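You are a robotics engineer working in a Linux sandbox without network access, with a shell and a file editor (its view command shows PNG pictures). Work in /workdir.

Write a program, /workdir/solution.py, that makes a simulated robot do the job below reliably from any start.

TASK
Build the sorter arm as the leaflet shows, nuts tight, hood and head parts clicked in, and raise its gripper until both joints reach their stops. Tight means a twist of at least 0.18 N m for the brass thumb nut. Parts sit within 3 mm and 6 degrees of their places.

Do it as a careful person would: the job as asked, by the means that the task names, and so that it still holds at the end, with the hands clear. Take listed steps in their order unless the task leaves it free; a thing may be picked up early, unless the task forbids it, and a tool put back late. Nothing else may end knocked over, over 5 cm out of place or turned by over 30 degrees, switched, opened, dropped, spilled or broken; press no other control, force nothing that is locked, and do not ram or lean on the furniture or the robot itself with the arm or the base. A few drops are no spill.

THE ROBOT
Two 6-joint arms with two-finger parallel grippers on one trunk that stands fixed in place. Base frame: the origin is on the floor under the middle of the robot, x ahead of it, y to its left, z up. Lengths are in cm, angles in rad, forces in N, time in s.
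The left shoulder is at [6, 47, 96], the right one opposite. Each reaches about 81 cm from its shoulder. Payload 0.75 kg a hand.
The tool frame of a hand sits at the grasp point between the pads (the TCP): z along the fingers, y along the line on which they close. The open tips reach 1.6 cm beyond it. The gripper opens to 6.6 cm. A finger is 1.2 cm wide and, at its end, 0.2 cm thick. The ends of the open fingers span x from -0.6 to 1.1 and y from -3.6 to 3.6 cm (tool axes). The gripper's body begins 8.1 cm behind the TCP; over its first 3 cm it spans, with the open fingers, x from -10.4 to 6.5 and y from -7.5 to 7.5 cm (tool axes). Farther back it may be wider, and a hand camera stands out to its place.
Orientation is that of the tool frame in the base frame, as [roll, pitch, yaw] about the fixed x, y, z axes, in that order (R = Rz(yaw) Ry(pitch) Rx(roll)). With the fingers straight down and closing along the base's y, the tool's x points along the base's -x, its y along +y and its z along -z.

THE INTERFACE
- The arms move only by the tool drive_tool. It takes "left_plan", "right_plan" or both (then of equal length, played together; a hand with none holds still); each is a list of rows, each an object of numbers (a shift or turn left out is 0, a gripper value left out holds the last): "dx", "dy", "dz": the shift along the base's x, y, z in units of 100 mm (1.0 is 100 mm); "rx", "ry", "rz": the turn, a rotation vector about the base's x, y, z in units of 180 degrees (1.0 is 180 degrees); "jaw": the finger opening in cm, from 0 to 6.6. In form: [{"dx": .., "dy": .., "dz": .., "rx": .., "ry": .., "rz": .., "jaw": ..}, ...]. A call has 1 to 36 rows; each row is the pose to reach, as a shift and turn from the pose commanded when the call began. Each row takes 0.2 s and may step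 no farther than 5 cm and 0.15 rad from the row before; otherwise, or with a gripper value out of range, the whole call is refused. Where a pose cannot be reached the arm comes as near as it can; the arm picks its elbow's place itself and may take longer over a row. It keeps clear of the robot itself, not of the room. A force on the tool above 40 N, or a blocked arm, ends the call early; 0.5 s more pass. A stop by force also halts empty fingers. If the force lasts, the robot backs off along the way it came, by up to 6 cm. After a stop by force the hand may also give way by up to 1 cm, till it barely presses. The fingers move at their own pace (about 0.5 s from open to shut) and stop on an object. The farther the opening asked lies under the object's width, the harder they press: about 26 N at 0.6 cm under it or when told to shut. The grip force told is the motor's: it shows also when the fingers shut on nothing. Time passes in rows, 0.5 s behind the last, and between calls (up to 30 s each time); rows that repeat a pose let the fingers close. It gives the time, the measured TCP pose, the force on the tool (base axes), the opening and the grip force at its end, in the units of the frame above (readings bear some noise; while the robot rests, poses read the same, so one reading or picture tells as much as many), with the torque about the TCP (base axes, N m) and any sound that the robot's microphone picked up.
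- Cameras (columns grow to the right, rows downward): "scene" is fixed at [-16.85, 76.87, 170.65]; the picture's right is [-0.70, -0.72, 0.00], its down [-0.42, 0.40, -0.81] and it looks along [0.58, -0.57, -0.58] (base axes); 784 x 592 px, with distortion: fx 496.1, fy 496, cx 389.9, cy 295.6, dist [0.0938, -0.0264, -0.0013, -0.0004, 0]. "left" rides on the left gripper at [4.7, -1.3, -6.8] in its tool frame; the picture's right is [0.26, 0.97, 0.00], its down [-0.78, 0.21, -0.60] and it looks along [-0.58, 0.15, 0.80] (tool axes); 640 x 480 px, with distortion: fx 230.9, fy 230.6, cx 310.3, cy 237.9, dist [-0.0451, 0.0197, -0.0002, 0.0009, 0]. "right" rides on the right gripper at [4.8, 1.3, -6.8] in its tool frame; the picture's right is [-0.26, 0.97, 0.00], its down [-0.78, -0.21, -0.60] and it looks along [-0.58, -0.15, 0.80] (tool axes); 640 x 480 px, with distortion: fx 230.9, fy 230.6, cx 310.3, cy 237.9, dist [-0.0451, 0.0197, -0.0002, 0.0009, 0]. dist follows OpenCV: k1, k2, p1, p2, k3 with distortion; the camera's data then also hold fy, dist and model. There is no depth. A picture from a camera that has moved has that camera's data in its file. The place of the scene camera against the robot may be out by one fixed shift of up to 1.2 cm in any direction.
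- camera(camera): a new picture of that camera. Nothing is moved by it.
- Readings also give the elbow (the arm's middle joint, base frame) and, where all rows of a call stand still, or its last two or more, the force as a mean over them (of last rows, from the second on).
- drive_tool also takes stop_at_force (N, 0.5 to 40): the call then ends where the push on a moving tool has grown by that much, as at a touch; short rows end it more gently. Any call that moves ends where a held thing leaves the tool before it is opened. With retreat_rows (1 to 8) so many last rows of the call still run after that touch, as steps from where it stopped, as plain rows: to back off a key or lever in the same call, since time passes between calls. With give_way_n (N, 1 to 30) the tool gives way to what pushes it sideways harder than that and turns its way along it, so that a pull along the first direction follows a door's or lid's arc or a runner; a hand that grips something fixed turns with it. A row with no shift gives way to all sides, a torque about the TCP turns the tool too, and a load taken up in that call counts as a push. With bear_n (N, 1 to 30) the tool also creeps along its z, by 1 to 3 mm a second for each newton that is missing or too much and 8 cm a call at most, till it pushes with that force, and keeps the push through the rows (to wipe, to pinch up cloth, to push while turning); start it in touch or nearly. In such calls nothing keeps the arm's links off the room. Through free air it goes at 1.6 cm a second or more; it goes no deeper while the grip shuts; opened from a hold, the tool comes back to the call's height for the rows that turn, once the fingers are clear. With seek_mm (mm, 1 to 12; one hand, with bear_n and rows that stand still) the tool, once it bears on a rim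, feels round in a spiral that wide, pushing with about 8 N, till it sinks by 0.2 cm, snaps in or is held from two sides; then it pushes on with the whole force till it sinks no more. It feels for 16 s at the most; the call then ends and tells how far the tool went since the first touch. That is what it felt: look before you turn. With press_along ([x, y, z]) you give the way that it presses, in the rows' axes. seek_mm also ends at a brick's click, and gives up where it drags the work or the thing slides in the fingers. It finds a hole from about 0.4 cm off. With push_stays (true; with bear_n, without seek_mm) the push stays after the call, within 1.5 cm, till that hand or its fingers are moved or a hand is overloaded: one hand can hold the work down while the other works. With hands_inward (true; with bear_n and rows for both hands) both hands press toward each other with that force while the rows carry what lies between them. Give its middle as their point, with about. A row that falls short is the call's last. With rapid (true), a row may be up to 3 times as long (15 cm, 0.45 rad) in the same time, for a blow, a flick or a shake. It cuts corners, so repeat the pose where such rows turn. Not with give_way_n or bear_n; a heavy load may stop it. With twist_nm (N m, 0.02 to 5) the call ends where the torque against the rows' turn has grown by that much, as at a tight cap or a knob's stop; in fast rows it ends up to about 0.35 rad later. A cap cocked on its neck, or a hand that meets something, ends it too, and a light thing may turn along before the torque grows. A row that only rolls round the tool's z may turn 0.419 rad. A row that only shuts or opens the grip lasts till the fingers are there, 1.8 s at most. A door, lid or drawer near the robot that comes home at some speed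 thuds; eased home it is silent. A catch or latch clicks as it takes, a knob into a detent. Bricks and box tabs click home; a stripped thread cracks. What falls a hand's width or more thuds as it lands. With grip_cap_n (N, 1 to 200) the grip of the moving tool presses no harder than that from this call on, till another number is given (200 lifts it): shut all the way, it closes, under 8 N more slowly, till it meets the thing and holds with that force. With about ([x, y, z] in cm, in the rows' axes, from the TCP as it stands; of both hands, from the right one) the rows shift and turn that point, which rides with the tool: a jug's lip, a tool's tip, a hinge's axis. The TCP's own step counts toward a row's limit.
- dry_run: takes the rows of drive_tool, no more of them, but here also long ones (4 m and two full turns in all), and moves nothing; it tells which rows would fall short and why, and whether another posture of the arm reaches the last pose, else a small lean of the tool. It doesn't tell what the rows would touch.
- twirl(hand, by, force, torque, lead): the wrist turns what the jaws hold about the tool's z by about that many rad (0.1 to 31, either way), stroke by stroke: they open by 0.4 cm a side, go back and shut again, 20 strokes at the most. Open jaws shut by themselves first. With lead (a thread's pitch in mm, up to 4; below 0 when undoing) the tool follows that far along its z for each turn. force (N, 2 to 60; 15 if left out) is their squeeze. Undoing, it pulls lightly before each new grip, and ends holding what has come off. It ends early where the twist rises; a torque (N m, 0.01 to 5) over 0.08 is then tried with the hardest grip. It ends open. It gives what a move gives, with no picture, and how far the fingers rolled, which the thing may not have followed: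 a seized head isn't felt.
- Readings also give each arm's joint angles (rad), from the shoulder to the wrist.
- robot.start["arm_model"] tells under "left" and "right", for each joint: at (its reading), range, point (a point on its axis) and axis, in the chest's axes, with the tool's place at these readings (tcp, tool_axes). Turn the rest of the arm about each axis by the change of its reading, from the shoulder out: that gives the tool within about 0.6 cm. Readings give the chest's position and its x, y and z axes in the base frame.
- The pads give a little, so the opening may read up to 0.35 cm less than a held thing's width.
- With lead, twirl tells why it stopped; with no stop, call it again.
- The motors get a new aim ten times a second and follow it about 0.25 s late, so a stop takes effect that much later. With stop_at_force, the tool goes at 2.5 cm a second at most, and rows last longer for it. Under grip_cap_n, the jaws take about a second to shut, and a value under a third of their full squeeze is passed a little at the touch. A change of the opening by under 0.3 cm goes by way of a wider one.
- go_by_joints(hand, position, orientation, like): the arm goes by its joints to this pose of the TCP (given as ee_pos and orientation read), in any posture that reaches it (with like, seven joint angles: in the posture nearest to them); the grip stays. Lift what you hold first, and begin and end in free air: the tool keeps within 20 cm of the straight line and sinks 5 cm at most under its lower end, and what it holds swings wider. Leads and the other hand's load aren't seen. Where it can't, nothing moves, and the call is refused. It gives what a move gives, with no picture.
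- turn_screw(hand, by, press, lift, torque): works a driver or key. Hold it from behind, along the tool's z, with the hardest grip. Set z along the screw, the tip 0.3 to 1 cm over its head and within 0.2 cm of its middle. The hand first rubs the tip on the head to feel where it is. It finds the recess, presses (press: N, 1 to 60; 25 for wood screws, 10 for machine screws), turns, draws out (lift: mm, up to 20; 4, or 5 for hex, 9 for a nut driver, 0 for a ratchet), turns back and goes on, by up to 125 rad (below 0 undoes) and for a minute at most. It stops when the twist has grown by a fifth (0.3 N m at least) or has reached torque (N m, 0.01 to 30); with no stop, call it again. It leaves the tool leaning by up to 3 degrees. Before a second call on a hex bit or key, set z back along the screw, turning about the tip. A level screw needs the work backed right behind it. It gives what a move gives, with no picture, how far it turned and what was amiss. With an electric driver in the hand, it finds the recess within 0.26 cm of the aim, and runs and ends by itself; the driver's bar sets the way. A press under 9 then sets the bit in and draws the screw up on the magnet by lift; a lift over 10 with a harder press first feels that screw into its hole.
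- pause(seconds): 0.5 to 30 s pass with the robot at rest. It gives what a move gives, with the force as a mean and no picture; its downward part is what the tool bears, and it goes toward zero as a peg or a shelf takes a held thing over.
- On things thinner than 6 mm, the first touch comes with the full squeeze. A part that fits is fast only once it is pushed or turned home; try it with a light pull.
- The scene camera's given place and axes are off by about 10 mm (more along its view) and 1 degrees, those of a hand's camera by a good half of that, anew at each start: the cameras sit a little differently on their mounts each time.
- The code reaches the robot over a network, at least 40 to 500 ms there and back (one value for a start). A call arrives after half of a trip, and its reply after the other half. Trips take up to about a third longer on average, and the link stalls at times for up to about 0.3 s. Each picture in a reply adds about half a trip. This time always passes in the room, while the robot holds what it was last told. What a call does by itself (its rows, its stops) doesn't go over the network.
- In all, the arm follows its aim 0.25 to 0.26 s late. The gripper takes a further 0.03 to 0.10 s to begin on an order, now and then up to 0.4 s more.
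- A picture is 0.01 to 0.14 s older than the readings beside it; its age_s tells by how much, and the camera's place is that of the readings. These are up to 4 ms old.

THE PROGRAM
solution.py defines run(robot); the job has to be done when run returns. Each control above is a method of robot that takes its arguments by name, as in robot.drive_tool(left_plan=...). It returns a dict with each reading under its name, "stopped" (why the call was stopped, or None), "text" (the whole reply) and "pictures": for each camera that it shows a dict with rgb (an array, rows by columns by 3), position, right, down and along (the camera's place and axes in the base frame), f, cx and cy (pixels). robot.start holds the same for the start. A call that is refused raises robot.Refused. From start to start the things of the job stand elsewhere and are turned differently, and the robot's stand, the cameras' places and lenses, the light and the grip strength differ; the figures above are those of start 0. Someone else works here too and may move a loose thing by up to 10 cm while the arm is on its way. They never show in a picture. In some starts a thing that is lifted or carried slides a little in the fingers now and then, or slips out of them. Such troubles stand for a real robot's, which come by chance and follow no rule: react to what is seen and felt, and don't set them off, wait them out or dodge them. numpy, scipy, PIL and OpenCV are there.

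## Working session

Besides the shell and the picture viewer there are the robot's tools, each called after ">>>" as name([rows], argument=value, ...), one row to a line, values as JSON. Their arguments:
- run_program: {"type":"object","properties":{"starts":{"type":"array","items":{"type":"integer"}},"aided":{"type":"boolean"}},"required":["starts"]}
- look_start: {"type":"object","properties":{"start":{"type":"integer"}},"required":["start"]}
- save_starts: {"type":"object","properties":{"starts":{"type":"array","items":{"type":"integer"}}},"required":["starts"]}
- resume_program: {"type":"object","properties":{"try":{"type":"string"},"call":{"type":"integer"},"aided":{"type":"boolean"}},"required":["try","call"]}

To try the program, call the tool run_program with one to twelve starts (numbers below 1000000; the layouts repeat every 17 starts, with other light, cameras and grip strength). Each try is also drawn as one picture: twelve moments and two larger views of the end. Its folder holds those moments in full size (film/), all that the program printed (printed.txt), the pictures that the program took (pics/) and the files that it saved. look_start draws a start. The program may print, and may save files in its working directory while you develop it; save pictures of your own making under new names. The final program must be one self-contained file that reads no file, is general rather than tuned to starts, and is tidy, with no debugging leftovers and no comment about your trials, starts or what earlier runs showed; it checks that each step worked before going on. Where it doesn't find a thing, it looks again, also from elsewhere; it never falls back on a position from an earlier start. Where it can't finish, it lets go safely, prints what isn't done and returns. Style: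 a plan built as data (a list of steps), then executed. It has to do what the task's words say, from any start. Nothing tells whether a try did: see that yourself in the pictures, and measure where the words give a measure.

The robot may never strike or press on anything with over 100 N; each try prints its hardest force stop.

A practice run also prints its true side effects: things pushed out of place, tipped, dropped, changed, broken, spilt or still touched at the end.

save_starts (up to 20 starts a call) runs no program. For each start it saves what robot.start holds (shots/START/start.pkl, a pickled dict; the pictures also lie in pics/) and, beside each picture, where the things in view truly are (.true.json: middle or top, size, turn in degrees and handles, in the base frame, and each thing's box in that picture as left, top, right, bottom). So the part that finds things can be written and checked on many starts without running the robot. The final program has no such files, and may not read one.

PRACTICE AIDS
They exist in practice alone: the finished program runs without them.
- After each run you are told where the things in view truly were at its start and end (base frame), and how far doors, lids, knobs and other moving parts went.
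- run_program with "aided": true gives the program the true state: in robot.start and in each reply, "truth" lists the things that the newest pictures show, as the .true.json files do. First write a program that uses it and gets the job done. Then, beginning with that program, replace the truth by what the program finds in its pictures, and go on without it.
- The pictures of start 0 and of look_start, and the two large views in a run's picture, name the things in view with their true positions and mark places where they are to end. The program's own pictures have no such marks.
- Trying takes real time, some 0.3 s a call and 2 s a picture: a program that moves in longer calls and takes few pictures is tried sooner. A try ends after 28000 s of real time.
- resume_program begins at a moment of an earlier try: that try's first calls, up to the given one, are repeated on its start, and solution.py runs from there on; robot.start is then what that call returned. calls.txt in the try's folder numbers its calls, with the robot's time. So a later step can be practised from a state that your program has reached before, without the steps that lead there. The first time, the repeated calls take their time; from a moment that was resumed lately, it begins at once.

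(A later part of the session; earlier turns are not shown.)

```bash
cd /workdir; cat src/e_arm.py
```

```text
# ---------------------------------------------------------------- the arms

class Trouble(Exception):
    """A step didn't go as planned."""


class Arm:
    """One arm. Poses are those of the true fingers; errors holds what the joint readings leave out:
    six joint offsets, a shift of the shoulder and a shift of the tool."""

    MAX_STRETCH = 60.25

    def __init__(self, robot, side):
        self.robot, self.side = robot, side
        self.sign = 1 if side == 'left' else -1
        self.chain = Chain((6, 47 * self.sign, 96), -self.sign)
        self.errors = np.zeros(12)
        self.held = self.grasp = self.in_hand = None
        self.bias, self.clicks = np.zeros(6), 0
        self.take(robot.start)
        self.aim = self.order = self.sense = self.command = None
        data = robot.start['pictures'][side]
        left, _, right = np.linalg.svd(np.array([data['right'], data['down'], data['along']], float).T)
        self.mount = inv(self.reading) @ pose(data['position'], left @ right)
        self.relax()

    def take(self, reply):
        def value(name):
            return reply[f'{self.side}_{name}']
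        self.reply = reply
        self.reading = pose(value('ee_pos'), Rotation.from_euler('xyz', value('orientation')).as_matrix())
        self.angles = self.chain.inverse(self.reading, np.array(value('joint angles'))[[0, 1, 3, 4, 5, 6]])
        self.gap, self.force = value('finger_gap'), np.array(value('wrist_force'))
        self.twist = -float(self.reading[:3, 2] @ value('torque'))
        heard = str(reply.get('heard'))
        self.clicks += heard.count('snap') - heard.count('pop')

    def relax(self):
        """Lets the arm rest where it is without pushing, and fixes the commanded pose there."""
        self.aim, self.sense = self.angles, np.zeros(6)
        self.order = self.order_for(self.aim)
        self.command = self.pose_for(self.order)
        try:
            self.take(self.robot.go_by_joints(
                hand=self.side, position=self.command[:3, 3].tolist(), like=self.reply[f'{self.side}_joint angles'],
                orientation=Rotation.from_matrix(self.command[:3, :3]).as_euler('xyz').tolist()))
            fixed = not self.reply['stopped']
        except self.robot.Refused:
            fixed = False
        if not fixed:
            self.command = self.reading

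    def order_for(self, angles):
        """The joint order that brings the readings to these angles, against sag and friction."""
        reach = norm((self.chain.links(angles)[1][3] - self.chain.shoulder)[:2])
        friction = np.array([0.0022, 0.003 + 0.00024 * reach, 0.006, 0.002, 0.0025, 0.0025])
        order = angles + friction * self.sense - (0, 0.00042 * reach, 0.007, 0, 0, 0)
        order[2] = max(order[2], ELBOW_SKEW + 0.06)
        return order

    def tool_at(self, angles, errors=None):
        errors = self.errors if errors is None else errors
        return shifted(self.chain.forward(angles + errors[:6]), errors[6:9]) @ pose(errors[9:])

    @property
    def tool(self):
        return self.tool_at(self.angles)

    def angles_for(self, tool):
        """The readings at which the fingers have this pose, or None if it is out of reach."""
        tool = shifted(tool @ pose(-self.errors[9:]), -self.errors[6:9])
        angles = self.chain.inverse(tool) - self.errors[:6]
        bend = angles[2] - ELBOW_SKEW
        inside = (angles > JOINT_LOW).all() and (angles < JOINT_HIGH).all() and angles[4] > 0.15 and bend > 0.13
        return angles if inside and self.chain.stretch(tool) < self.MAX_STRETCH else None

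    def pose_for(self, order):
        return nudged(self.chain.forward(order), self.bias)

    def rows_through(self, orders, pace):
        """Poses that lead through the joint orders in steps of at most pace (cm)."""
        poses, last = [], self.order
        for order in orders:
            for count in itertools.count(1):
                leg = [self.pose_for(q) for q in np.linspace(last, order, count + 1)]
                steps = [difference(b, a) for a, b in zip(leg, leg[1:])]
                if all(norm(step[:3]) < pace and norm(step[3:]) < min(0.125, 0.06 * pace) for step in steps):
                    break
            poses += leg[1:]
            last = order
        return poses

    def send(self, poses, jaw=None, **options):
        """Plays the poses; gives the reason if the robot stopped on the way."""
        for first in range(0, len(poses), 36):
            rows = []
            for goal in poses[first:first + 36]:
                step = difference(goal, self.command) / (10, 10, 10, math.pi, math.pi, math.pi)
                rows.append(dict(zip(('dx', 'dy', 'dz', 'rx', 'ry', 'rz'), step.tolist()), **({} if jaw is None else {'jaw': jaw})))
            self.take(self.robot.drive_tool(**{self.side + '_plan': rows}, **options))
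            self.command = goal
            stopped = self.reply['stopped'] or 'hand out of reach' in self.reply['text'] and f'the {self.side} arm fell short'
            if stopped:
                self.relax()
                return stopped
        return None

    def follow(self, path, pace=3.0, free=True, jaw=None, **options):
        """Drives the readings along a path of joint angles. In free air the remaining error is learnt."""
        orders = []
        for angles in path:
            self.sense = np.where(np.abs(angles - self.aim) > 0.0015, np.sign(angles - self.aim), self.sense)
            self.aim = angles
            orders.append(self.order_for(angles))
        poses = self.rows_through(orders, pace)
        self.order = orders[-1]
        stopped = self.send(poses + poses[-1:], jaw, **options)
        if free and not stopped and self.force[2] > 13:
            self.relax()
            return f'something is in the way of the {self.side} hand'
        if free and not stopped:
            error = difference(self.reading, self.chain.forward(self.aim))
            shares = 0.35 + 0.5 * np.array([ramp(norm(error[:3]), 0.1, 0.4), ramp(norm(error[3:]), 0.005, 0.02)])
            self.bias = self.bias - np.repeat(shares, 3) * error
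        return stopped

    def line(self, *goals):
        """Joint angles along straight lines from the aim through the goals."""
        path, last = [], self.tool_at(self.aim)
        for goal in goals:
            step = difference(goal, last)
            count = int(max(norm(step[:3]) / 1.2, norm(step[3:]) / 0.1)) + 1
            path += [self.angles_for(nudged(last, step * (k + 1) / count)) for k in range(count)]
            last = goal
        if path[-1] is None:
            raise Trouble(f'the {self.side} arm does not reach')
        return [angles for angles in path if angles is not None]

    def glide(self, *goals, pace=1.25, **options):
        return self.follow(self.line(*goals), pace, **options)

    def settle(self, goal, tolerance=0.08, tries=3):
        """Comes down on the goal again and again, so that friction acts alike, till the fingers are there."""
        for _ in range(tries):
            error = difference(self.tool, goal)
            if norm(error[:2]) < tolerance and abs(error[2]) < 2.5 * tolerance and norm(error[3:]) < 0.15 * tolerance:
                break
            top = raised(goal, 1.0)
            top = top if self.angles_for(top) is not None else goal
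            stopped = self.glide(top, goal)
            if stopped:
                raise Trouble(stopped)

    def touch_down(self, goal, deepest):
        """Goes down, from a little above the goal's height to deepest below it, till something bears the hand."""
        unloaded = self.force[2]
        for depth in np.arange(0, deepest + 0.3, 0.4):
            stopped = self.glide(raised(goal, -depth), pace=0.6, free=False)
            lag = self.tool[2, 3] - goal[2, 3] + depth
            if stopped or lag > 0.7 or lag > 0.1 and self.force[2] > unloaded + 3:
                return True
        return False

    @property
    def rolled(self):
        return self.chain.sign * self.aim[5]

    def roll(self, angle, rest=2, **options):
        """Turns the last joint alone (above 0: clockwise as the hand sees it)."""
        count = int(abs(angle) / 0.4) + 1
        poses = [self.command @ pose(axes=rot_z(angle * (k + 1) / count)) for k in range(count)]
        step = np.array([0, 0, 0, 0, 0, self.chain.sign * angle])
        self.aim, self.order = self.aim + step, self.order + step
        return self.send(poses + poses[-1:] * rest, **options)

    def grip(self, jaw, squeeze=200):
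        self.send([self.command] * 3, float(min(jaw, WIDE_OPEN)), grip_cap_n=squeeze)


class Calibration:
    """A Kalman filter over both arms' errors and the base's place (x, y, z, yaw), fed with sightings of the base."""

    ARM_SPREAD = [0.02, 0.02, 0.02, 0.05, 0.05, 0.05, 0.5, 0.5, 0.5, 0.1, 0.1, 0.1]
    WOBBLE = np.array([0.08, 0.08, 0.08, 0.003, 0.003, 0.003])

    def __init__(self, arms):
        self.arms = arms
        self.state = np.r_[arms[0].errors, arms[1].errors, 0, 0, DESK + FEET, 0]
        self.covariance = np.diag(np.r_[self.ARM_SPREAD, self.ARM_SPREAD, 1, 1, 0.1, 1] ** 2)

    def base(self, state=None):
        x, y, z, yaw = (self.state if state is None else state)[24:]
        return pose((x, y, z), rot_z(yaw))

    def restart_base(self, frame):
        for index, value, spread in ((24, frame[0, 3], 10), (25, frame[1, 3], 10), (27, yaw_of(frame), 0.5)):
            self.state[index] = value
            self.covariance[index] = self.covariance[:, index] = 0
            self.covariance[index, index] = spread ** 2

    def loosen_base(self, distance):
        self.covariance[24:, 24:] += np.diag((distance * np.array([1, 1, 0, 0.06])) ** 2)

    def update(self, arm, angles, fit):
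        """Takes in a fit of the base; gives the likeliest pose of the base in that camera's frame."""
        first = 12 * self.arms.index(arm)

        def sighted(values):
            eye = arm.tool_at(angles, values[first:first + 12]) @ pose(values[28:31], rot(values[31:])) @ arm.mount
            return inv(eye) @ self.base(values[:28])

        def misfit(values):
            return difference(inv(fit.hinge) @ sighted(values) @ inv(fit.frame) @ fit.hinge, np.eye(4))

        start = values = np.r_[self.state, np.zeros(6)]
        covariance = np.diag(np.r_[np.zeros(24), 0.02, 0.02, 0, 0.0005, self.WOBBLE] ** 2)
        covariance[:28, :28] += self.covariance
        for _ in range(3):
            error = misfit(values)
            slopes = np.array([(misfit(values + 1e-5 * axis) - error) / 1e-5 for axis in np.eye(34)]).T
            gain = covariance @ slopes.T @ np.linalg.inv(slopes @ covariance @ slopes.T + 4 * np.linalg.inv(fit.information))
            values = start - gain @ (error + slopes @ (start - values))
        self.state, self.covariance = values[:28], (covariance - gain @ slopes @ covariance)[:28, :28]
        for number, each in enumerate(self.arms):
            each.errors = self.state[12 * number:12 * number + 12]
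        return sighted(values)
```

```bash
cd /workdir; cat src/f_world.py
```

```text
# ---------------------------------------------------------------- what is on the desk

HALF_TURN, PINCH = pose(axes=rot_z(math.pi)), pose((0, 0, 1.0))


@dataclass(eq=False)
class Thing:
    solid: Solid
    frame: np.ndarray
    kind: Kind = None
    seat: Seat = None
    sureness: float = 0.0


def clearance(solid, frame, things, within=2.5):
    return min([within] + [gap_between(solid, inv(thing.frame) @ frame, thing.solid, within) for thing in things])


def tipped_over(kind, frame, turn):
    """The part's pose after that turn about its core."""
    return pose(apply(frame, kind.core), rot(turn) @ frame[:3, :3]) @ pose(-kind.core)


def levelled(kind, frame):
    return tipped_over(kind, frame, np.cross(frame[:3, 2], UP) / np.sinc(tilt_of(frame) / math.pi))


class View:
    """A hand camera's picture, with the arm's readings at that moment."""

    def __init__(self, arm, data, tint):
        self.arm, self.angles, self.gap = arm, arm.angles, round(arm.gap, 2)
        self.picture = Picture(data, tint)

    @property
    def eye(self):
        return self.arm.tool_at(self.angles) @ self.arm.mount

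    def blockers(self, things=()):
        into = inv(self.eye)
        return [(fingers(self.gap), inv(self.arm.mount))] + [(thing.solid, into @ thing.frame) for thing in things]

    def onto(self, pixels, height):
        """Where the pixels' rays meet a level plane."""
        eye = self.eye
        rays = self.picture.rays(pixels) @ eye[:3, :3].T
        return eye[:3, 3] + rays * ((height - eye[2, 3]) / np.minimum(rays[:, 2:], -1e-3))


def fit_mount(view):
    """The camera's place on the hand, from the outline of the fingers."""
    mount = view.arm.mount
    fits = [Fit(view.picture, fingers(view.gap), inv(shifted(mount, (x, 0, z))), inv(mount), [0.6] * 3 + [0.005] * 3,
                search=36, reaches=(12, 10, 8, 5, 3)) for x in (-0.4, 0.4) for z in (-0.7, 0, 0.7)]
    return max(fits, key=lambda fit: fit.score)


def base_guesses(view, count=8):
    """Places on the desk at which the base's orange pieces would best cover the picture's orange."""
    orange = cv2.GaussianBlur(view.picture.looks(ORANGE), (0, 0), 5)
    orange = np.minimum(orange, 0.3) - 0.5 * np.minimum(cv2.GaussianBlur(orange, (0, 0), 18), 0.3)
    marks = np.array([middle for middle, material in zip(BASE.middles, BASE.materials) if material == ORANGE])
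    marks = np.r_[marks, rectangle((PAD_X - 2, PAD_X + 2), (FRONT_Y - 1, FRONT_Y + 1), 1.9)]
    places = np.array([(x, y, DESK + FEET) for x in np.arange(25, 66, 1.2) for y in np.arange(-25, 32, 1.2)])
    into, found = inv(view.eye), []
    for yaw in np.arange(0, 360, 6) * DEG:
        points = apply(into, (places[:, None] + marks @ rot_z(yaw).T).reshape(-1, 3))
        pixels = view.picture.pixels(ideal_of(points)).reshape(len(places), -1, 2)
        scores = (sample(orange, pixels) * view.picture.shows(points).reshape(len(places), -1)).sum(1)
        found += [(scores[k], pose(places[k], rot_z(yaw))) for k in np.argsort(-scores)[:12]]
    guesses = []
    for _, frame in sorted(found, key=lambda item: -item[0]):
        if all(norm(difference(frame, other) * (1, 1, 1, 0, 0, 12)) > 2.4 for other in guesses):
            guesses.append(frame)
            if len(guesses) == count:
                break
    return guesses


def blobs(view, colour, blockers):
    """Middle (px) and area (px) of each patch of that colour which the known things don't explain."""
    look = cv2.GaussianBlur(view.picture.looks(colour), (0, 0), 1.0)
    mask = cv2.morphologyEx((look > 0.5).astype(np.uint8), cv2.MORPH_OPEN, np.ones((3, 3), np.uint8))
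    rows, columns = np.nonzero(mask[::2, ::2])
    if len(rows):
        known = np.zeros(mask[::2, ::2].shape, np.uint8)
        known[rows, columns] = cast_all(blockers, view.picture.rays(2 * np.c_[columns, rows]))[2] >= 0
        mask[cv2.dilate(cv2.resize(known, mask.shape[::-1], interpolation=cv2.INTER_NEAREST), np.ones((7, 7), np.uint8)) > 0] = 0
    mask = cv2.morphologyEx(mask, cv2.MORPH_CLOSE, np.ones((5, 5), np.uint8))
    _, _, stats, middles = cv2.connectedComponentsWithStats(mask)
    return [(middle, stat[4]) for middle, stat in zip(middles[1:], stats[1:]) if stat[4] >= 20]


def fit_loose(view, kind, frame, blockers, spread, search=0, reaches=(4, 3, 2), start=np.zeros(6)):
    """Fits a part that lies about; spread is along and about the desk's axes. Gives the fit and the part's pose."""
    eye = view.eye
    hinge = inv(eye) @ pose(apply(frame, kind.core))
    distance = norm(hinge[:3, 3])
    fit = Fit(view.picture, kind.solid, inv(eye) @ frame, hinge, spread, blockers, search, reaches, min(3.0, max(1.5, 45 / distance)), start)
    return fit, eye @ fit.frame


def turn_fits(view, kind, pixel, floor, blockers, keep=3):
    """The best fits of a part that stands upright on the floor behind that pixel, turned in any way."""
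    eye, trials = view.eye, []
    place = view.onto(pixel, floor + kind.core[2])[0]
    distance = norm(place - eye[:3, 3])
    search = int(min(24, 300 / distance))
    for yaw in np.arange(0, 360 / kind.folds, 15) * DEG:
        frame = pose(place, rot_z(yaw)) @ pose(-kind.core)
        outline = Outline(view.picture, kind.solid, inv(eye) @ frame, blockers, 110 / distance)
        if np.count_nonzero(outline.telling) > 8:
            trials.append((outline.best_shift(view.picture, inv(eye) @ frame, search)[1], frame))
    trials.sort(key=lambda trial: -trial[0])
    return [fit_loose(view, kind, frame, blockers, [2, 2, 0.4, 0.04, 0.04, 0.3], search, (4, 3, 3, 2)) for _, frame in trials[:keep]]


class Bench:
    """The robot's arms and all that is known about the things in front of them."""

    def __init__(self, robot):
        self.robot = robot
        self.arms = [Arm(robot, 'left'), Arm(robot, 'right')]
        self.calibration = Calibration(self.arms)
        self.tints = {}
        self.base = Thing(BASE, self.calibration.base())
        self.parts, self.mistakes, self.setbacks = [], [], []
        self.landmarks, self.shares = BASE, np.zeros(2)

    @property
    def desk(self):
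        return self.calibration.base()[2, 3] - FEET

    @property
    def clicks(self):
        return sum(arm.clicks for arm in self.arms)

    def loose(self, kind):
        return [part for part in self.parts if part.kind is kind and not part.seat]

    def part_in(self, seat):
        return next((part for part in self.parts if part.seat is seat), None)

    def missing(self):
        return [kind for kind in KINDS.values() if sum(part.kind is kind for part in self.parts) < kind.number]

    def look(self, arm):
        data = self.robot.camera(camera=arm.side)['pictures'][arm.side]
        view = View(arm, data, self.tints.get(arm.side))
        self.tints[arm.side] = view.picture.tint
        if arm.held:
            arm.held.frame = arm.tool @ arm.in_hand
        mark('look')  # dev
        return view

    def move_base(self, frame):
        for part in self.parts:
            if part.seat:
                part.frame = frame @ inv(self.base.frame) @ part.frame
        self.base.frame = frame

    def renew_landmarks(self):
        """The parts that are in place help to find the base."""
        seated = [part for part in self.parts if part.seat and part.kind.colour != GLASS]
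        self.landmarks = Solid(self.base.solid.pieces + [
            piece for part in seated for piece in moved(inv(self.base.frame) @ part.frame, part.solid.pieces)])

    def move_joints(self, shares):
        """Takes the kit's arm, with the parts in its head, to be raised by these shares of its joints' ranges."""
        base = self.base.frame
        for part in filter(None, map(self.part_in, HEAD_POCKETS)):
            part.frame = base @ lifted(shares)[1] @ inv(base @ lifted(self.shares)[1]) @ part.frame
        self.shares, self.base.solid = shares, base_solid(shares)
        self.renew_landmarks()

    def sight_head(self, view):
        """Finds how far the kit's arm is raised; gives the head's distance from its end position, or None if it isn't seen."""
        base = inv(view.eye) @ self.base.frame
        head = Solid(forearm_pieces() + [piece for seat in HEAD_POCKETS if self.part_in(seat)
                                         for piece in moved(seat.frame, KINDS[seat.kind].solid.pieces)])

        def fit_at(shares):
            guess = base @ lifted(np.array(shares))[1]
            return Fit(view.picture, head, guess, guess @ pose(HEAD_MIDDLE), [1.5, 0.15, 1.5, 0.01, 0.05, 0.01], view.blockers(), 27, (8, 6, 4, 3, 2))

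        fit = fit_at(self.shares)
        if fit.score < 0.5:
            fit = max([fit, *map(fit_at, itertools.product(np.linspace(0, 1, 7), np.linspace(0, 1, 4)))], key=lambda each: each.evidence)
        keep('head', view, fit)  # dev
        if fit.score < 0.35 or fit.found < 15:
            return None
        seen = inv(base) @ fit.frame @ pose(HEAD_MIDDLE)

        def misfit(shares):
            return difference(seen, lifted(np.array(shares))[1] @ pose(HEAD_MIDDLE))[[0, 2, 4]] * (1, 1, 8)

        self.move_joints(np.array(min(itertools.product(np.linspace(0, 1, 41), repeat=2), key=lambda shares: norm(misfit(shares)))))
        note(' head', fit.score, fit.found, self.shares * JOINT_RANGES / DEG, misfit((1, 1)), joints_now())  # dev
        return norm(misfit((1, 1))[:2])

    def accept_base(self, view, fit):
        sighted = self.calibration.update(view.arm, view.angles, fit)
        self.move_base(view.eye @ sighted)

    def search_base(self, view):
        """Looks for the base anywhere in the picture."""
        fits = []
        for frame in base_guesses(view):
            guess = inv(view.eye) @ frame
            fits.append(Fit(view.picture, BASE, guess, guess, [2, 2, 2, 0.08, 0.08, 0.1], view.blockers(),
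                            search=10, reaches=(10, 8, 6, 5, 4, 3, 2)))
        fit = max(fits, key=lambda each: each.found)
        if fit.score < 0.4 or fit.found < 50:
            return None
        self.calibration.restart_base(view.eye @ fit.frame)
        self.accept_base(view, fit)
        return fit

    def fit_base(self, view):
        """Fits the base near its known place; it looks wider only if much of it should show and doesn't."""
        guess, hinge = inv(view.eye) @ self.calibration.base(), inv(view.arm.mount)
        blockers = view.blockers([part for part in self.parts if part.kind.colour == GLASS or not part.seat])
        spread = np.array([1, 1, 1, 0.05, 0.05, 0.05])
        fit = Fit(view.picture, self.landmarks, guess, hinge, 0.25 * spread, blockers)
        for search, reaches in ((21, (10, 8, 6, 4, 3, 2)), (39, (12, 10, 8, 6, 4, 3, 2))):
            if fit.score < 0.6 and fit.count > 80:
                wider = Fit(view.picture, self.landmarks, guess, hinge, 0.8 * spread, blockers, search, reaches)
                fit = wider if wider.score > 0.45 and wider.found > 1.15 * fit.found else fit
        keep('base', view, fit)  # dev
        return fit if fit.score > 0.33 and fit.found > 12 else None

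    def sight_base(self, view):
        """Refines the calibration by a picture taken in free air."""
        fit = self.fit_base(view)
        if fit:
            surprise = norm(difference(view.eye @ fit.frame, self.calibration.base())[:2])
            if self.parts and surprise > 0.6:
                self.calibration.loosen_base(0.3 * surprise)
            self.accept_base(view, fit)
        return fit

    def near(self, view, place, radius, things):
        """The things that may hide something at that place."""
        eye = view.eye[:3, 3]
        line = np.linspace(eye, place, 12)
        return [thing for thing in things if thing.solid.distance(apply(inv(thing.frame), line), radius + 2).min() < radius + 2]

    def spots(self, views, colour, known, reach):
        """Patches of a colour within the working area, grouped by place: lists of (area, view, pixel)."""
        groups = []
        for view in views:
            for pixel, area in blobs(view, colour, view.blockers(known)):
                place = view.onto(pixel, self.desk + 1.8)[0]
                ahead, aside = np.abs(place - self.base.frame[:3, 3])[:2]
                size = area * (norm(place - view.eye[:3, 3]) / view.picture.focal) ** 2
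                if ahead < reach and aside < reach + 49 and 0.8 < size < 70:
                    group = next((group for middle, group in groups if norm(middle - place) < 2.0), None)
                    if group is None:
                        groups.append((place, group := []))
                    group.append((area, view, pixel))
        return [(place, sorted(group, key=lambda spot: -spot[0])) for place, group in groups]

    def weigh(self, views, kind, frame, known):
        """How well a part at that pose agrees with all the views, and the pose refined by them."""
        merits, weights, steps = [0.3], [25.0], [np.zeros(6)]
        for view in views:
            core = apply(frame, kind.core)
            if view.picture.shows(apply(inv(view.eye), core[None]))[0] and norm(core - view.eye[:3, 3]) < 48:
                blockers = view.blockers(self.near(view, core, kind.radius, known))
                fit, found = fit_loose(view, kind, frame, blockers, [0.3, 0.3, 0.3, 0.04, 0.04, 0.05], 4, (3, 2))
                merits.append(fit.merit)
                weights.append(fit.count)
                steps.append(difference(found, frame))
        step = np.average(steps, axis=0, weights=np.array(weights) * np.array(merits) ** 3)
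        return np.average(merits, weights=weights), nudged(frame, step)

    def candidates(self, views, kinds, known, reach):
        """Each way to read a patch in the views as one of these kinds of part: (merit, part), the best first."""
        found = []
        for colour in {kind.colour for kind in kinds}:
            for place, group in self.spots(views, colour, known, reach):
                for kind in (kind for kind in kinds if kind.colour == colour):
                    fits = [each for _, view, pixel in group[:2] for each in turn_fits(
                        view, kind, pixel, self.desk + 0.4, view.blockers(self.near(view, place, kind.radius, known)))]
                    frames = [frame for fit, frame in sorted(fits, key=lambda each: -each[0].merit)[:4] if fit.merit > 0.35]
                    tried = []
                    for frame in frames + [frame @ HALF_TURN for frame in frames[:kind.folds == 1]]:
                        if all(norm(difference(frame, other) * (1, 1, 1, 3, 3, 3)) > 0.7 for other in tried):
                            tried.append(frame)
                            merit, frame = self.weigh(views, kind, frame, known)
                            merit -= 0.1 * sum(other is kind and norm(at - frame[:3, 3]) < 1.5 for other, at in self.mistakes)
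                            found.append((merit, Thing(kind.solid, frame, kind)))
        return sorted(found, key=lambda each: -each[0])

    def take_stock(self, views, reach=21):
        """Adds the parts that the views show and that aren't known yet; no two of them share a place on the desk."""
        for _ in range(2):
            count = len(self.parts)
            for merit, part in self.candidates(views, self.missing(), [self.base] + self.parts, reach):
                beside = [Thing(other.solid, raised(other.frame, part.frame[2, 3] - other.frame[2, 3])) for other in self.parts]
                if merit > 0.4 and part.kind in self.missing() and clearance(part.solid, part.frame, beside) > -0.2:
                    self.parts.append(part)
            if len(self.parts) == count:
                break

    def fit_part(self, view, part, frame, slack):
        """Fits a part within about slack (cm) of that pose. It stands level unless the picture says otherwise."""
        kind = part.kind
        others = [thing for thing in [self.base] + self.parts if thing is not part]
        blockers = view.blockers(self.near(view, apply(frame, kind.core), kind.radius, others))
        turn = 0.03 + 0.08 * slack
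        starts = [np.array([0, 0, z * min(slack, 0.5), 0, 0, yaw * turn]) for z, yaw in ((0, 0), (1, 0), (-1, 0), (0, 1), (0, -1))]

        def best(guess, tipping):
            spread = [slack, slack, 0.15 + 0.3 * slack, tipping, tipping, turn]
            fits = [fit_loose(view, kind, guess, blockers, spread, 0, (4, 3, 2))]
            fits += [fit_loose(view, kind, guess, blockers, spread, int(10 + 24 * slack), (8, 6, 4, 3, 2), start) for start in starts]
            return max(fits, key=lambda each: each[0].evidence)

        fit, found = best(levelled(kind, frame), 0.012)
        guesses = [found, frame]
        if slack > 1 and fit.merit < 0.75:
            guesses += [tipped_over(kind, found, 20 * DEG * rot_z(heading)[0]) for heading in np.arange(0, 360, 60) * DEG]
        tipped, tipped_frame = max((best(guess, turn) for guess in guesses), key=lambda each: each[0].evidence)
        if tilt_of(tipped_frame) > 2.5 * DEG and tipped.evidence > fit.evidence + 0.1 * fit.count:
            return tipped, tipped_frame
        return fit, found

    def sight_part(self, view, part, slack):
        fit, frame = self.fit_part(view, part, part.frame, slack)
        keep('part', view, fit)  # dev
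        if fit.merit < 0.25:
            return None
        part.frame = frame
        return fit

    def check_turn(self, view, part, fit):
        """Weighs whether a part that was just sighted lies the other way round, and if so turns it in the mind."""
        if part.kind.folds == 1:
            other, frame = self.fit_part(view, part, part.frame @ HALF_TURN, 0.3)
            part.sureness += fit.evidence - other.evidence
            note(' turn', fit.merit, other.merit, fit.evidence, other.evidence)  # dev
            if part.sureness < 0:
                part.frame, part.sureness = frame, -part.sureness
                raise Trouble('it lies the other way round')

    def sight_held(self, view):
        """Fits the part in the fingers; it looks wider if the part seems to have slid."""
        arm, into = view.arm, inv(view.arm.mount)

        def fit_within(search, slack):
            return Fit(view.picture, arm.held.solid, into @ arm.in_hand, into @ PINCH,
                       np.array([0.3, 0.05, 0.3, 0.03, 0.1, 0.03]) * (slack, 1, slack, 1, slack, 1), view.blockers(), search, (8, 6, 4, 3, 2))

        fit = fit_within(0, 1)
        for search, slack in ((12, 1), (30, 2)):
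            if fit.merit < 0.6:
                wider = fit_within(search, slack)
                fit = wider if wider.evidence > fit.evidence + 0.04 * fit.count * slack else fit
        keep('held', view, fit)  # dev
        if fit.merit > 0.3:
            arm.in_hand = arm.mount @ fit.frame
            arm.held.frame = arm.tool @ arm.in_hand
        return fit
```

```bash
cd /workdir; cat src/g_plan.py
```

```text
# ---------------------------------------------------------------- choosing grasps and ways

BACKDROP = Solid([slab(PLAIN, [(18, 0), (40, 0), (40, 28), (35, 28)], 1, (-24, 24))])
HOVER, PICK_HOVER, FREE, RELAY_COST = 1.5, 4.0, 2.0, 3.0
STROKE, NUT_OPEN, NUT_HOLD = 2.2, 3.5, np.array([0, 0, 1.2])
HOOK_OPEN, HOOK_LEVER, BACKED_OFF, STOPWARD = 5.0, 8.0, pose((0, 0, -7)), unit((-0.5, 0, 0.87))
RESTS = [seat.place[:2] for seat in (BOARD_PINS, BATTERY_BAY, CRADLES[1], *STRAP_POSTS)] + [
    (x, y) for x in (2, 5, 8, 16) for y in (5.2, 6.6)]


@dataclass(frozen=True, eq=False)
class Grasp:
    """The tool's pose in the part's frame."""
    tool: np.ndarray
    width: float
    play: float
    lean: int
    cost: float

    @property
    def wide(self):
        return min(self.width + 1.3, WIDE_OPEN)

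    @property
    def loose(self):
        return min(self.width + 0.6, WIDE_OPEN)


@functools.lru_cache(maxsize=None)
def grasps_of(kind):
    """Each grip with the hand leaning about its closing line. A lean with the camera on top gives the better view."""
    grasps = []
    for grip in kind.grips:
        leans = [lean for lean in (0, 3, 6, 10, 15, 20, 25, 30, 35, 40, 45) if lean <= grip.lean]
        for yaw, flip, spot, lean in itertools.product(grip.yaws, (-90, 90), grip.spots, leans + [-a for a in leans[1:]]):
            axes = rot_z((yaw + flip) * DEG) @ DOWN @ rot_y(lean * DEG)
            tip = spot + 0.3 * axes[:, 2] * (1, 1, 0) + UP * abs(axes[2, 0]) * (0.6 if lean > 0 else 1.0)
            cost = grip.cost + 0.1 * grip.spots.index(spot) + abs(lean) / (60 if lean > 0 else 30) + (lean / 45) ** 2
            grasps.append(Grasp(pose(tip - TIP * axes[:, 2], axes), grip.width, grip.play, lean, cost))
    return sorted(grasps, key=lambda grasp: grasp.cost)


class Room:
    """The obstacles, apart from one part that is being handled."""

    def __init__(self, bench, but=None):
        self.desk = bench.desk
        self.things = [bench.base, Thing(BACKDROP, pose(bench.base.frame[:3, 3]))] + [part for part in bench.parts if part is not but]

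    def finger_room(self, tool, gap):
        return clearance(padded_fingers(gap), tool, self.things)

    def body_room(self, arm, angles):
        tool, joints = arm.tool_at(angles), arm.chain.links(angles)[1]
        forearm = np.linspace(joints[2], joints[3], 16)
        return min(clearance(HAND_BODY, tool, self.things), apply(tool, HAND_BODY.corners)[:, 2].min() - self.desk - 2,
                   *(thing.solid.distance(apply(inv(thing.frame), forearm), 7).min() - 4 for thing in self.things))

    def cost(self, arm, tool, gap, rise, finger_margin):
        """How awkward it is to come down on that pose from rise above it (infinite: it can't be done)."""
        tools = [raised(tool, height) for height in (0, rise / 2, rise)]
        postures = [arm.angles_for(each) for each in tools]
        if any(angles is None for angles in postures):
            return math.inf
        body = finger = math.inf
        for each, angles in zip(tools, postures):
            body = min(body, self.body_room(arm, angles))
            finger = min(finger, self.finger_room(each, gap)) if body > 0.4 else 0
            if body < 0.4 or finger < finger_margin:
                return math.inf
        limits = np.minimum(postures[0] - JOINT_LOW, JOINT_HIGH - postures[0])[[3, 4, 5]].min()
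        stretch = max(map(arm.chain.stretch, tools))
        return float(2 * ramp(body, 1.6, 0.4) + ramp(finger, finger_margin + 0.3, finger_margin)
                     + ramp(stretch, 57.5, 60.2) + 1.5 * ramp(stretch, 59.6, 60.2) + 2 * ramp(limits, 0.25, 0))

    def spare(self, arm, angles):
        """The clearance of the hand and of what it holds."""
        tool = arm.tool_at(angles)
        spare = min(self.body_room(arm, angles) + 0.5, self.finger_room(tool, round(arm.gap, 1)), apply(tool, (0, 0, TIP))[2] - self.desk - 1)
        if arm.held:
            frame = tool @ arm.in_hand
            lowest = apply(frame, arm.held.solid.corners)[:, 2].min()
            spare = min(spare, clearance(arm.held.solid, frame, self.things), lowest - self.desk - 1)
        return spare

    def way_out(self, arm, start):
        """Joint angles along the straight line on which the hand gets clear soonest."""
        tool, first, ways = arm.tool_at(start), self.spare(arm, start), []
        for slope, heading in [(0, 0), *itertools.product((0.3, 0.9), np.arange(0, 360, 45) * DEG)]:
            path, spares = [start], [first]
            while len(path) < 8 and spares[-1] < FREE:
                angles = arm.angles_for(shifted(tool, 1.2 * len(path) * unit(rot_z(heading) @ (slope, 0, 1))))
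                if angles is None:
                    break
                path.append(angles)
                spares.append(min(self.spare(arm, angles), FREE))
            ways.append((sum(FREE - spare for spare in spares) + (9 - len(path)) * (FREE - spares[-1])
                         + 10 * (first - min(spares)) + slope, path))
            if not slope and spares[-1] >= FREE and len(path) < 4:
                break
        return min(ways, key=lambda way: way[0])[1]

    def way_is_free(self, arm, path, margin):
        ends = [(arm.tool_at(end)[:3, 3], self.spare(arm, end)) for end in (path[0], path[-1])]
        for first, second in zip(path, path[1:]):
            step = difference(arm.tool_at(second), arm.tool_at(first))
            count = int((norm(step[:3]) + 15 * np.abs(second - first).max()) / 2.5) + 1
            for angles in np.linspace(first, second, count + 1)[1:]:
                place = arm.tool_at(angles)[:3, 3]
                if self.spare(arm, angles) < min(margin, *(spare - 0.2 + 0.1 * norm(place - end) for end, spare in ends)):
                    return False
        return True

    def way(self, arm, goal):
        """Joint angles that lead to the goal: out into free air, across (higher up if need be) and in."""
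        leave, enter = self.way_out(arm, arm.aim), self.way_out(arm, goal)
        ends = leave[-1], enter[-1]
        for margin in (FREE, 1.2, 0.6):
            for height, back in ((0, 0), (8, 0), (14, 0), (8, 8), (19, 0), (14, 8), (24, 0), (24, 8), (30, 4), (30, 12)):
                vias = [aloft(arm, arm.tool_at(end), self.desk + height, back) for end in ends]
                if all(via is not None for via in vias) and self.way_is_free(arm, [ends[0], *vias, ends[1]], margin):
                    return [*leave, *vias, *enter[::-1]]
        raise Trouble(f'no free way for the {arm.side} arm')


def aloft(arm, tool, height, back=0.0):
    """Joint angles for the tool at that height or higher, drawn toward the shoulder by back or as far as its reach asks."""
    tool = raised(tool, max(0.0, height - tool[2, 3]))
    inward = unit((arm.chain.shoulder - tool[:3, 3]) * (1, 1, 0))
    for distance in np.arange(back, 40, 0.5):
        angles = arm.angles_for(shifted(tool, distance * inward))
        if angles is not None:
            return angles
    return None


def turns_of(kind, frame):
    """The poses in which the part is the same as in this one."""
    return [frame @ pose(axes=rot_z(2 * math.pi * k / kind.folds)) for k in range(kind.folds)]


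def canted(kind, grasp, angle):
    """The part tipped across the closing line, as little raised as keeps its lowest edge on the seat."""
    frame = pose(axes=rot(np.cross(grasp.tool[:3, 1], UP) * angle * DEG))
    return raised(frame, -apply(frame, kind.solid.corners)[:, 2].min()) if angle else frame


@dataclass(frozen=True)
class Landing:
    """A way to put a part into its seat; cant is the part's pose relative to the seat as it is let go."""
    cost: float
    arm: Arm
    grasp: Grasp
    cant: np.ndarray


def landings(bench, room, seat, arms, grasps):
    """The ways to put a part into its seat, the best first; tipped ones only where the hand has no room otherwise."""
    frame, found = bench.base.frame @ seat.frame, []
    for angles in ((0,), (4, -4), (7, -7), (10, -10)):
        for arm, grasp, angle in itertools.product(arms, grasps, angles):
            cant = canted(KINDS[seat.kind], grasp, angle)
            cost = room.cost(arm, frame @ cant @ grasp.tool, grasp.loose, seat.entry + HOVER, 0.05)
            if cost < math.inf:
                roll = arm.chain.sign * arm.angles_for(frame @ cant @ grasp.tool)[5]
                cost += (0.1 * abs(roll + STROKE) + max(roll, 0) + 0.1 * abs(grasp.lean)) * seat.threaded
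                cost += sum(failed is arm and abs(line @ grasp.tool[:3, 1] - 1) < 0.1 for failed, line in bench.setbacks)
                found.append(Landing(grasp.cost + cost + 0.3 * abs(angle), arm, grasp, cant))
        if any(landing.cost < 3.2 for landing in found):
            break
    return sorted(found, key=lambda landing: landing.cost)


def pick_cost(room, arm, kind, frame, grasp):
    """The cost of picking a part up with that grasp, and the part's pose to go by."""
    options = []
    for turn in turns_of(kind, frame):
        tool = turn @ grasp.tool
        angles = arm.angles_for(tool)
        if angles is not None:
            options.append((0.15 * abs(angles[5]) + 0.5 * ramp(arm.chain.stretch(tool), 50, 60) + 5 * abs(tool[2, 1]), turn))
    best = math.inf, None
    for cost, turn in sorted(options, key=lambda option: option[0]):
        if cost < best[0]:
            best = min(best, (cost + room.cost(arm, turn @ grasp.tool, grasp.wide, PICK_HOVER, 0.15), turn), key=lambda option: option[0])
    return best


@dataclass(frozen=True)
class Leg:
    """One pick: the arm, the grasp, the part's pose to go by, and where to set it down if it is to be gripped anew."""
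    cost: float
    arm: Arm
    grasp: Grasp
    frame: np.ndarray
    rest: np.ndarray = None


NO_LEG = Leg(math.inf, None, None, None)


def direct_leg(room, kind, frame, options, limit=math.inf):
    best = NO_LEG
    for landing in options:
        if landing.cost < min(best.cost, limit):
            cost, turn = pick_cost(room, landing.arm, kind, frame, landing.grasp)
            best = min(best, Leg(landing.cost + cost, landing.arm, landing.grasp, turn), key=lambda leg: leg.cost)
    return best


def resting_poses(bench, room, kind):
    """Poses in which a part stands safely on something flat on the base, each with a cost for a narrow footing."""
    bottom = kind.solid.corners[kind.solid.corners[:, 2] < kind.solid.low[2] + 0.2]
    for (x, y), yaw in itertools.product(RESTS, np.arange(0, 360 / kind.folds, 30) * DEG):
        frame = bench.base.frame @ pose((x, y, 0), rot_z(yaw))
        things = [(thing.solid, inv(frame) @ thing.frame) for thing in room.things]
        for footing, cost in ((1.3, 0), (0.72, 3)):
            half_x, half_y = np.minimum(0.9 * bottom.max(0)[:2], (1.3, footing))
            feet = np.r_[rectangle((-half_x, half_x), (-half_y, half_y), 12), [(0, 0, 12)]]
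            heights = np.array([12 - cast_all([(solid, shifted(at, -foot)) for solid, at in things], -UP[None])[0][0] for foot in feet])
            if np.isfinite(heights).all() and np.ptp(heights) < 0.05:
                frame = raised(frame, heights.min() - kind.solid.low[2])
                if clearance(kind.solid, raised(frame, 0.35), room.things) > 0.3:
                    yield cost, frame
                break


def relay_leg(bench, room, part, options):
    """The best pick from which the part can be set down on the base, to go on to its seat from there."""
    picks = []
    for grasp, arm in itertools.product(grasps_of(part.kind), bench.arms):
        cost, turn = pick_cost(room, arm, part.kind, part.frame, grasp) if grasp.lean % 10 == 0 else (math.inf, None)
        if cost < math.inf:
            picks.append(Leg(grasp.cost + cost, arm, grasp, turn))
    picks.sort(key=lambda pick: pick.cost)
    best = NO_LEG
    for risk, rest in sorted(resting_poses(bench, room, part.kind), key=lambda each: each[0]) if picks else ():
        onward = risk + direct_leg(room, part.kind, rest, options, best.cost - risk - picks[0].cost - 0.3).cost
        for pick in picks:
            if onward + pick.cost < best.cost - 0.3:
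                cost, turn = pick_cost(room, pick.arm, part.kind, rest, pick.grasp)
                best = min(best, Leg(onward + pick.cost + cost, pick.arm, pick.grasp, pick.frame, turn), key=lambda leg: leg.cost)
    return best


def plan_leg(bench, part, seat):
    room = Room(bench, part)
    options = landings(bench, room, seat, bench.arms, grasps_of(part.kind))
    leg = direct_leg(room, part.kind, part.frame, options)
    if options and leg.cost > options[0].cost + RELAY_COST:
        relay = relay_leg(bench, room, part, options)
        if relay.cost + RELAY_COST / 2 < leg.cost:
            return replace(relay, cost=relay.cost + RELAY_COST / 2)
    return leg


def best_of(options, trouble):
    """The cheapest of (cost, ...) options, without its cost."""
    cost, *best = min(options, key=lambda option: option[0], default=(math.inf,))
    if cost == math.inf:
        raise Trouble(trouble)
    return best


def plan_press(bench, part):
    """The arm, and the pose in which its shut fingertips touch the middle of the part's top."""
    room = Room(bench, part)
    top = apply(part.frame, (0, 0, 12 - part.solid.cast(12 * UP, -UP[None])[0][0]))
    options = []
    for arm, yaw, lean in itertools.product(bench.arms, range(0, 360, 45), range(-30, 31, 10)):
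        tool = pose(top, part.frame[:3, :3] @ rot_z(yaw * DEG) @ DOWN @ rot_y(lean * DEG)) @ pose((-0.6 * np.sign(lean), 0, -TIP))
        options.append((abs(lean) / 30 + room.cost(arm, tool, 0.0, 3.0, 0.1), arm, tool))
    return best_of(options, 'no hand can press on it')


def spin_pose(seat_frame, axes, height=0.0):
    """The hand around a nut that is that high above its seat; the more it leans, the higher it keeps over the strap."""
    return pose(apply(seat_frame, (0, 0, 1.15 + 0.6 * height + norm(axes[:2, 2]))), axes) @ pose(-NUT_HOLD)


def plan_spin(bench, nut):
    """The arm, and its axes at the start of a stroke, to turn a nut by the last joint alone with as little lean as can be."""
    room, frame, options = Room(bench, nut), bench.base.frame @ nut.seat.frame, []
    for arm, lean in itertools.product(bench.arms, range(16)):
        inward = unit((arm.chain.shoulder - frame[:3, 3]) * (1, 1, 0))
        tool = spin_pose(frame, rot(np.cross(UP, inward) * lean * DEG) @ rot_z(math.atan2(-inward[1], -inward[0])) @ DOWN)
        angles = arm.angles_for(tool)
        if angles is not None:
            tool = tool @ pose(axes=rot_z(-STROKE - arm.chain.sign * angles[5]))
            costs = [room.cost(arm, tool @ pose(axes=rot_z(roll)), NUT_OPEN, 2.4, 0.0) for roll in np.linspace(0, 2 * STROKE, 7)]
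            options.append((0.3 * lean + max(costs), arm, tool[:3, :3]))
    return best_of(options, 'no hand can turn it')


def hook(base, along, flip, shares, bearing=False):
    """The pose of a hand that points along that direction, with its open fingers around the forearm's tube:
    with the tube in the middle between them, or bearing on the lower one."""
    def across(forearm):
        return flip * unit(np.cross(along, base[:3, :3] @ forearm[:3, :3] @ TUBE_AXIS))
    forearm = lifted(shares)[1]
    line = across(forearm)
    aside = bearing * np.sign(across(lifted(1)[1])[2]) * (HOOK_OPEN / 2 - TUBE_RADIUS)
    return pose(apply(base @ forearm, ELBOW_PIVOT + HOOK_LEVER * TUBE_AXIS) + 0.6 * along + aside * line, np.c_[np.cross(line, along), line, along])


def plan_lift(bench):
    """The arm, its direction and which way up it is, to lift the forearm from the side."""
    room, base, options = Room(bench), bench.base.frame, []
    for arm, side, swing, dip, flip in itertools.product(bench.arms, (90, -90), (0, 15, -15), (5, 15, 25), (1, -1)):
        along = base[:3, :3] @ rot_z((side + swing) * DEG) @ rot_y(dip * DEG)[:, 0]
        tools = [hook(base, along, flip, shares) for shares in np.linspace(bench.shares, 1, 5)]
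        tools += [shifted(tools[-1], 5 * base[:3, :3] @ STOPWARD)]
        postures = [arm.angles_for(tool) for tool in [tools[0] @ BACKED_OFF, *tools, tools[4] @ BACKED_OFF]]
        if all(angles is not None for angles in postures) and np.abs(np.diff(postures, axis=0)).max() < 0.9:
            body = min(room.body_room(arm, angles) for angles in postures[:2])
            limits = min(np.minimum(angles - JOINT_LOW, JOINT_HIGH - angles).min() for angles in postures)
            if body > 0.8 and room.finger_room(tools[0], HOOK_OPEN) > 0.4:
                cost = (dip + abs(swing)) / 30 + 2 * ramp(body, 2.5, 0.8) + 2 * ramp(limits, 0.3, 0) + 2 * (tools[0][2, 0] < 0)
                options.append((cost + ramp(max(map(arm.chain.stretch, tools)), 48, 60), arm, along, flip))
    return best_of(options, 'no hand reaches the forearm')
```

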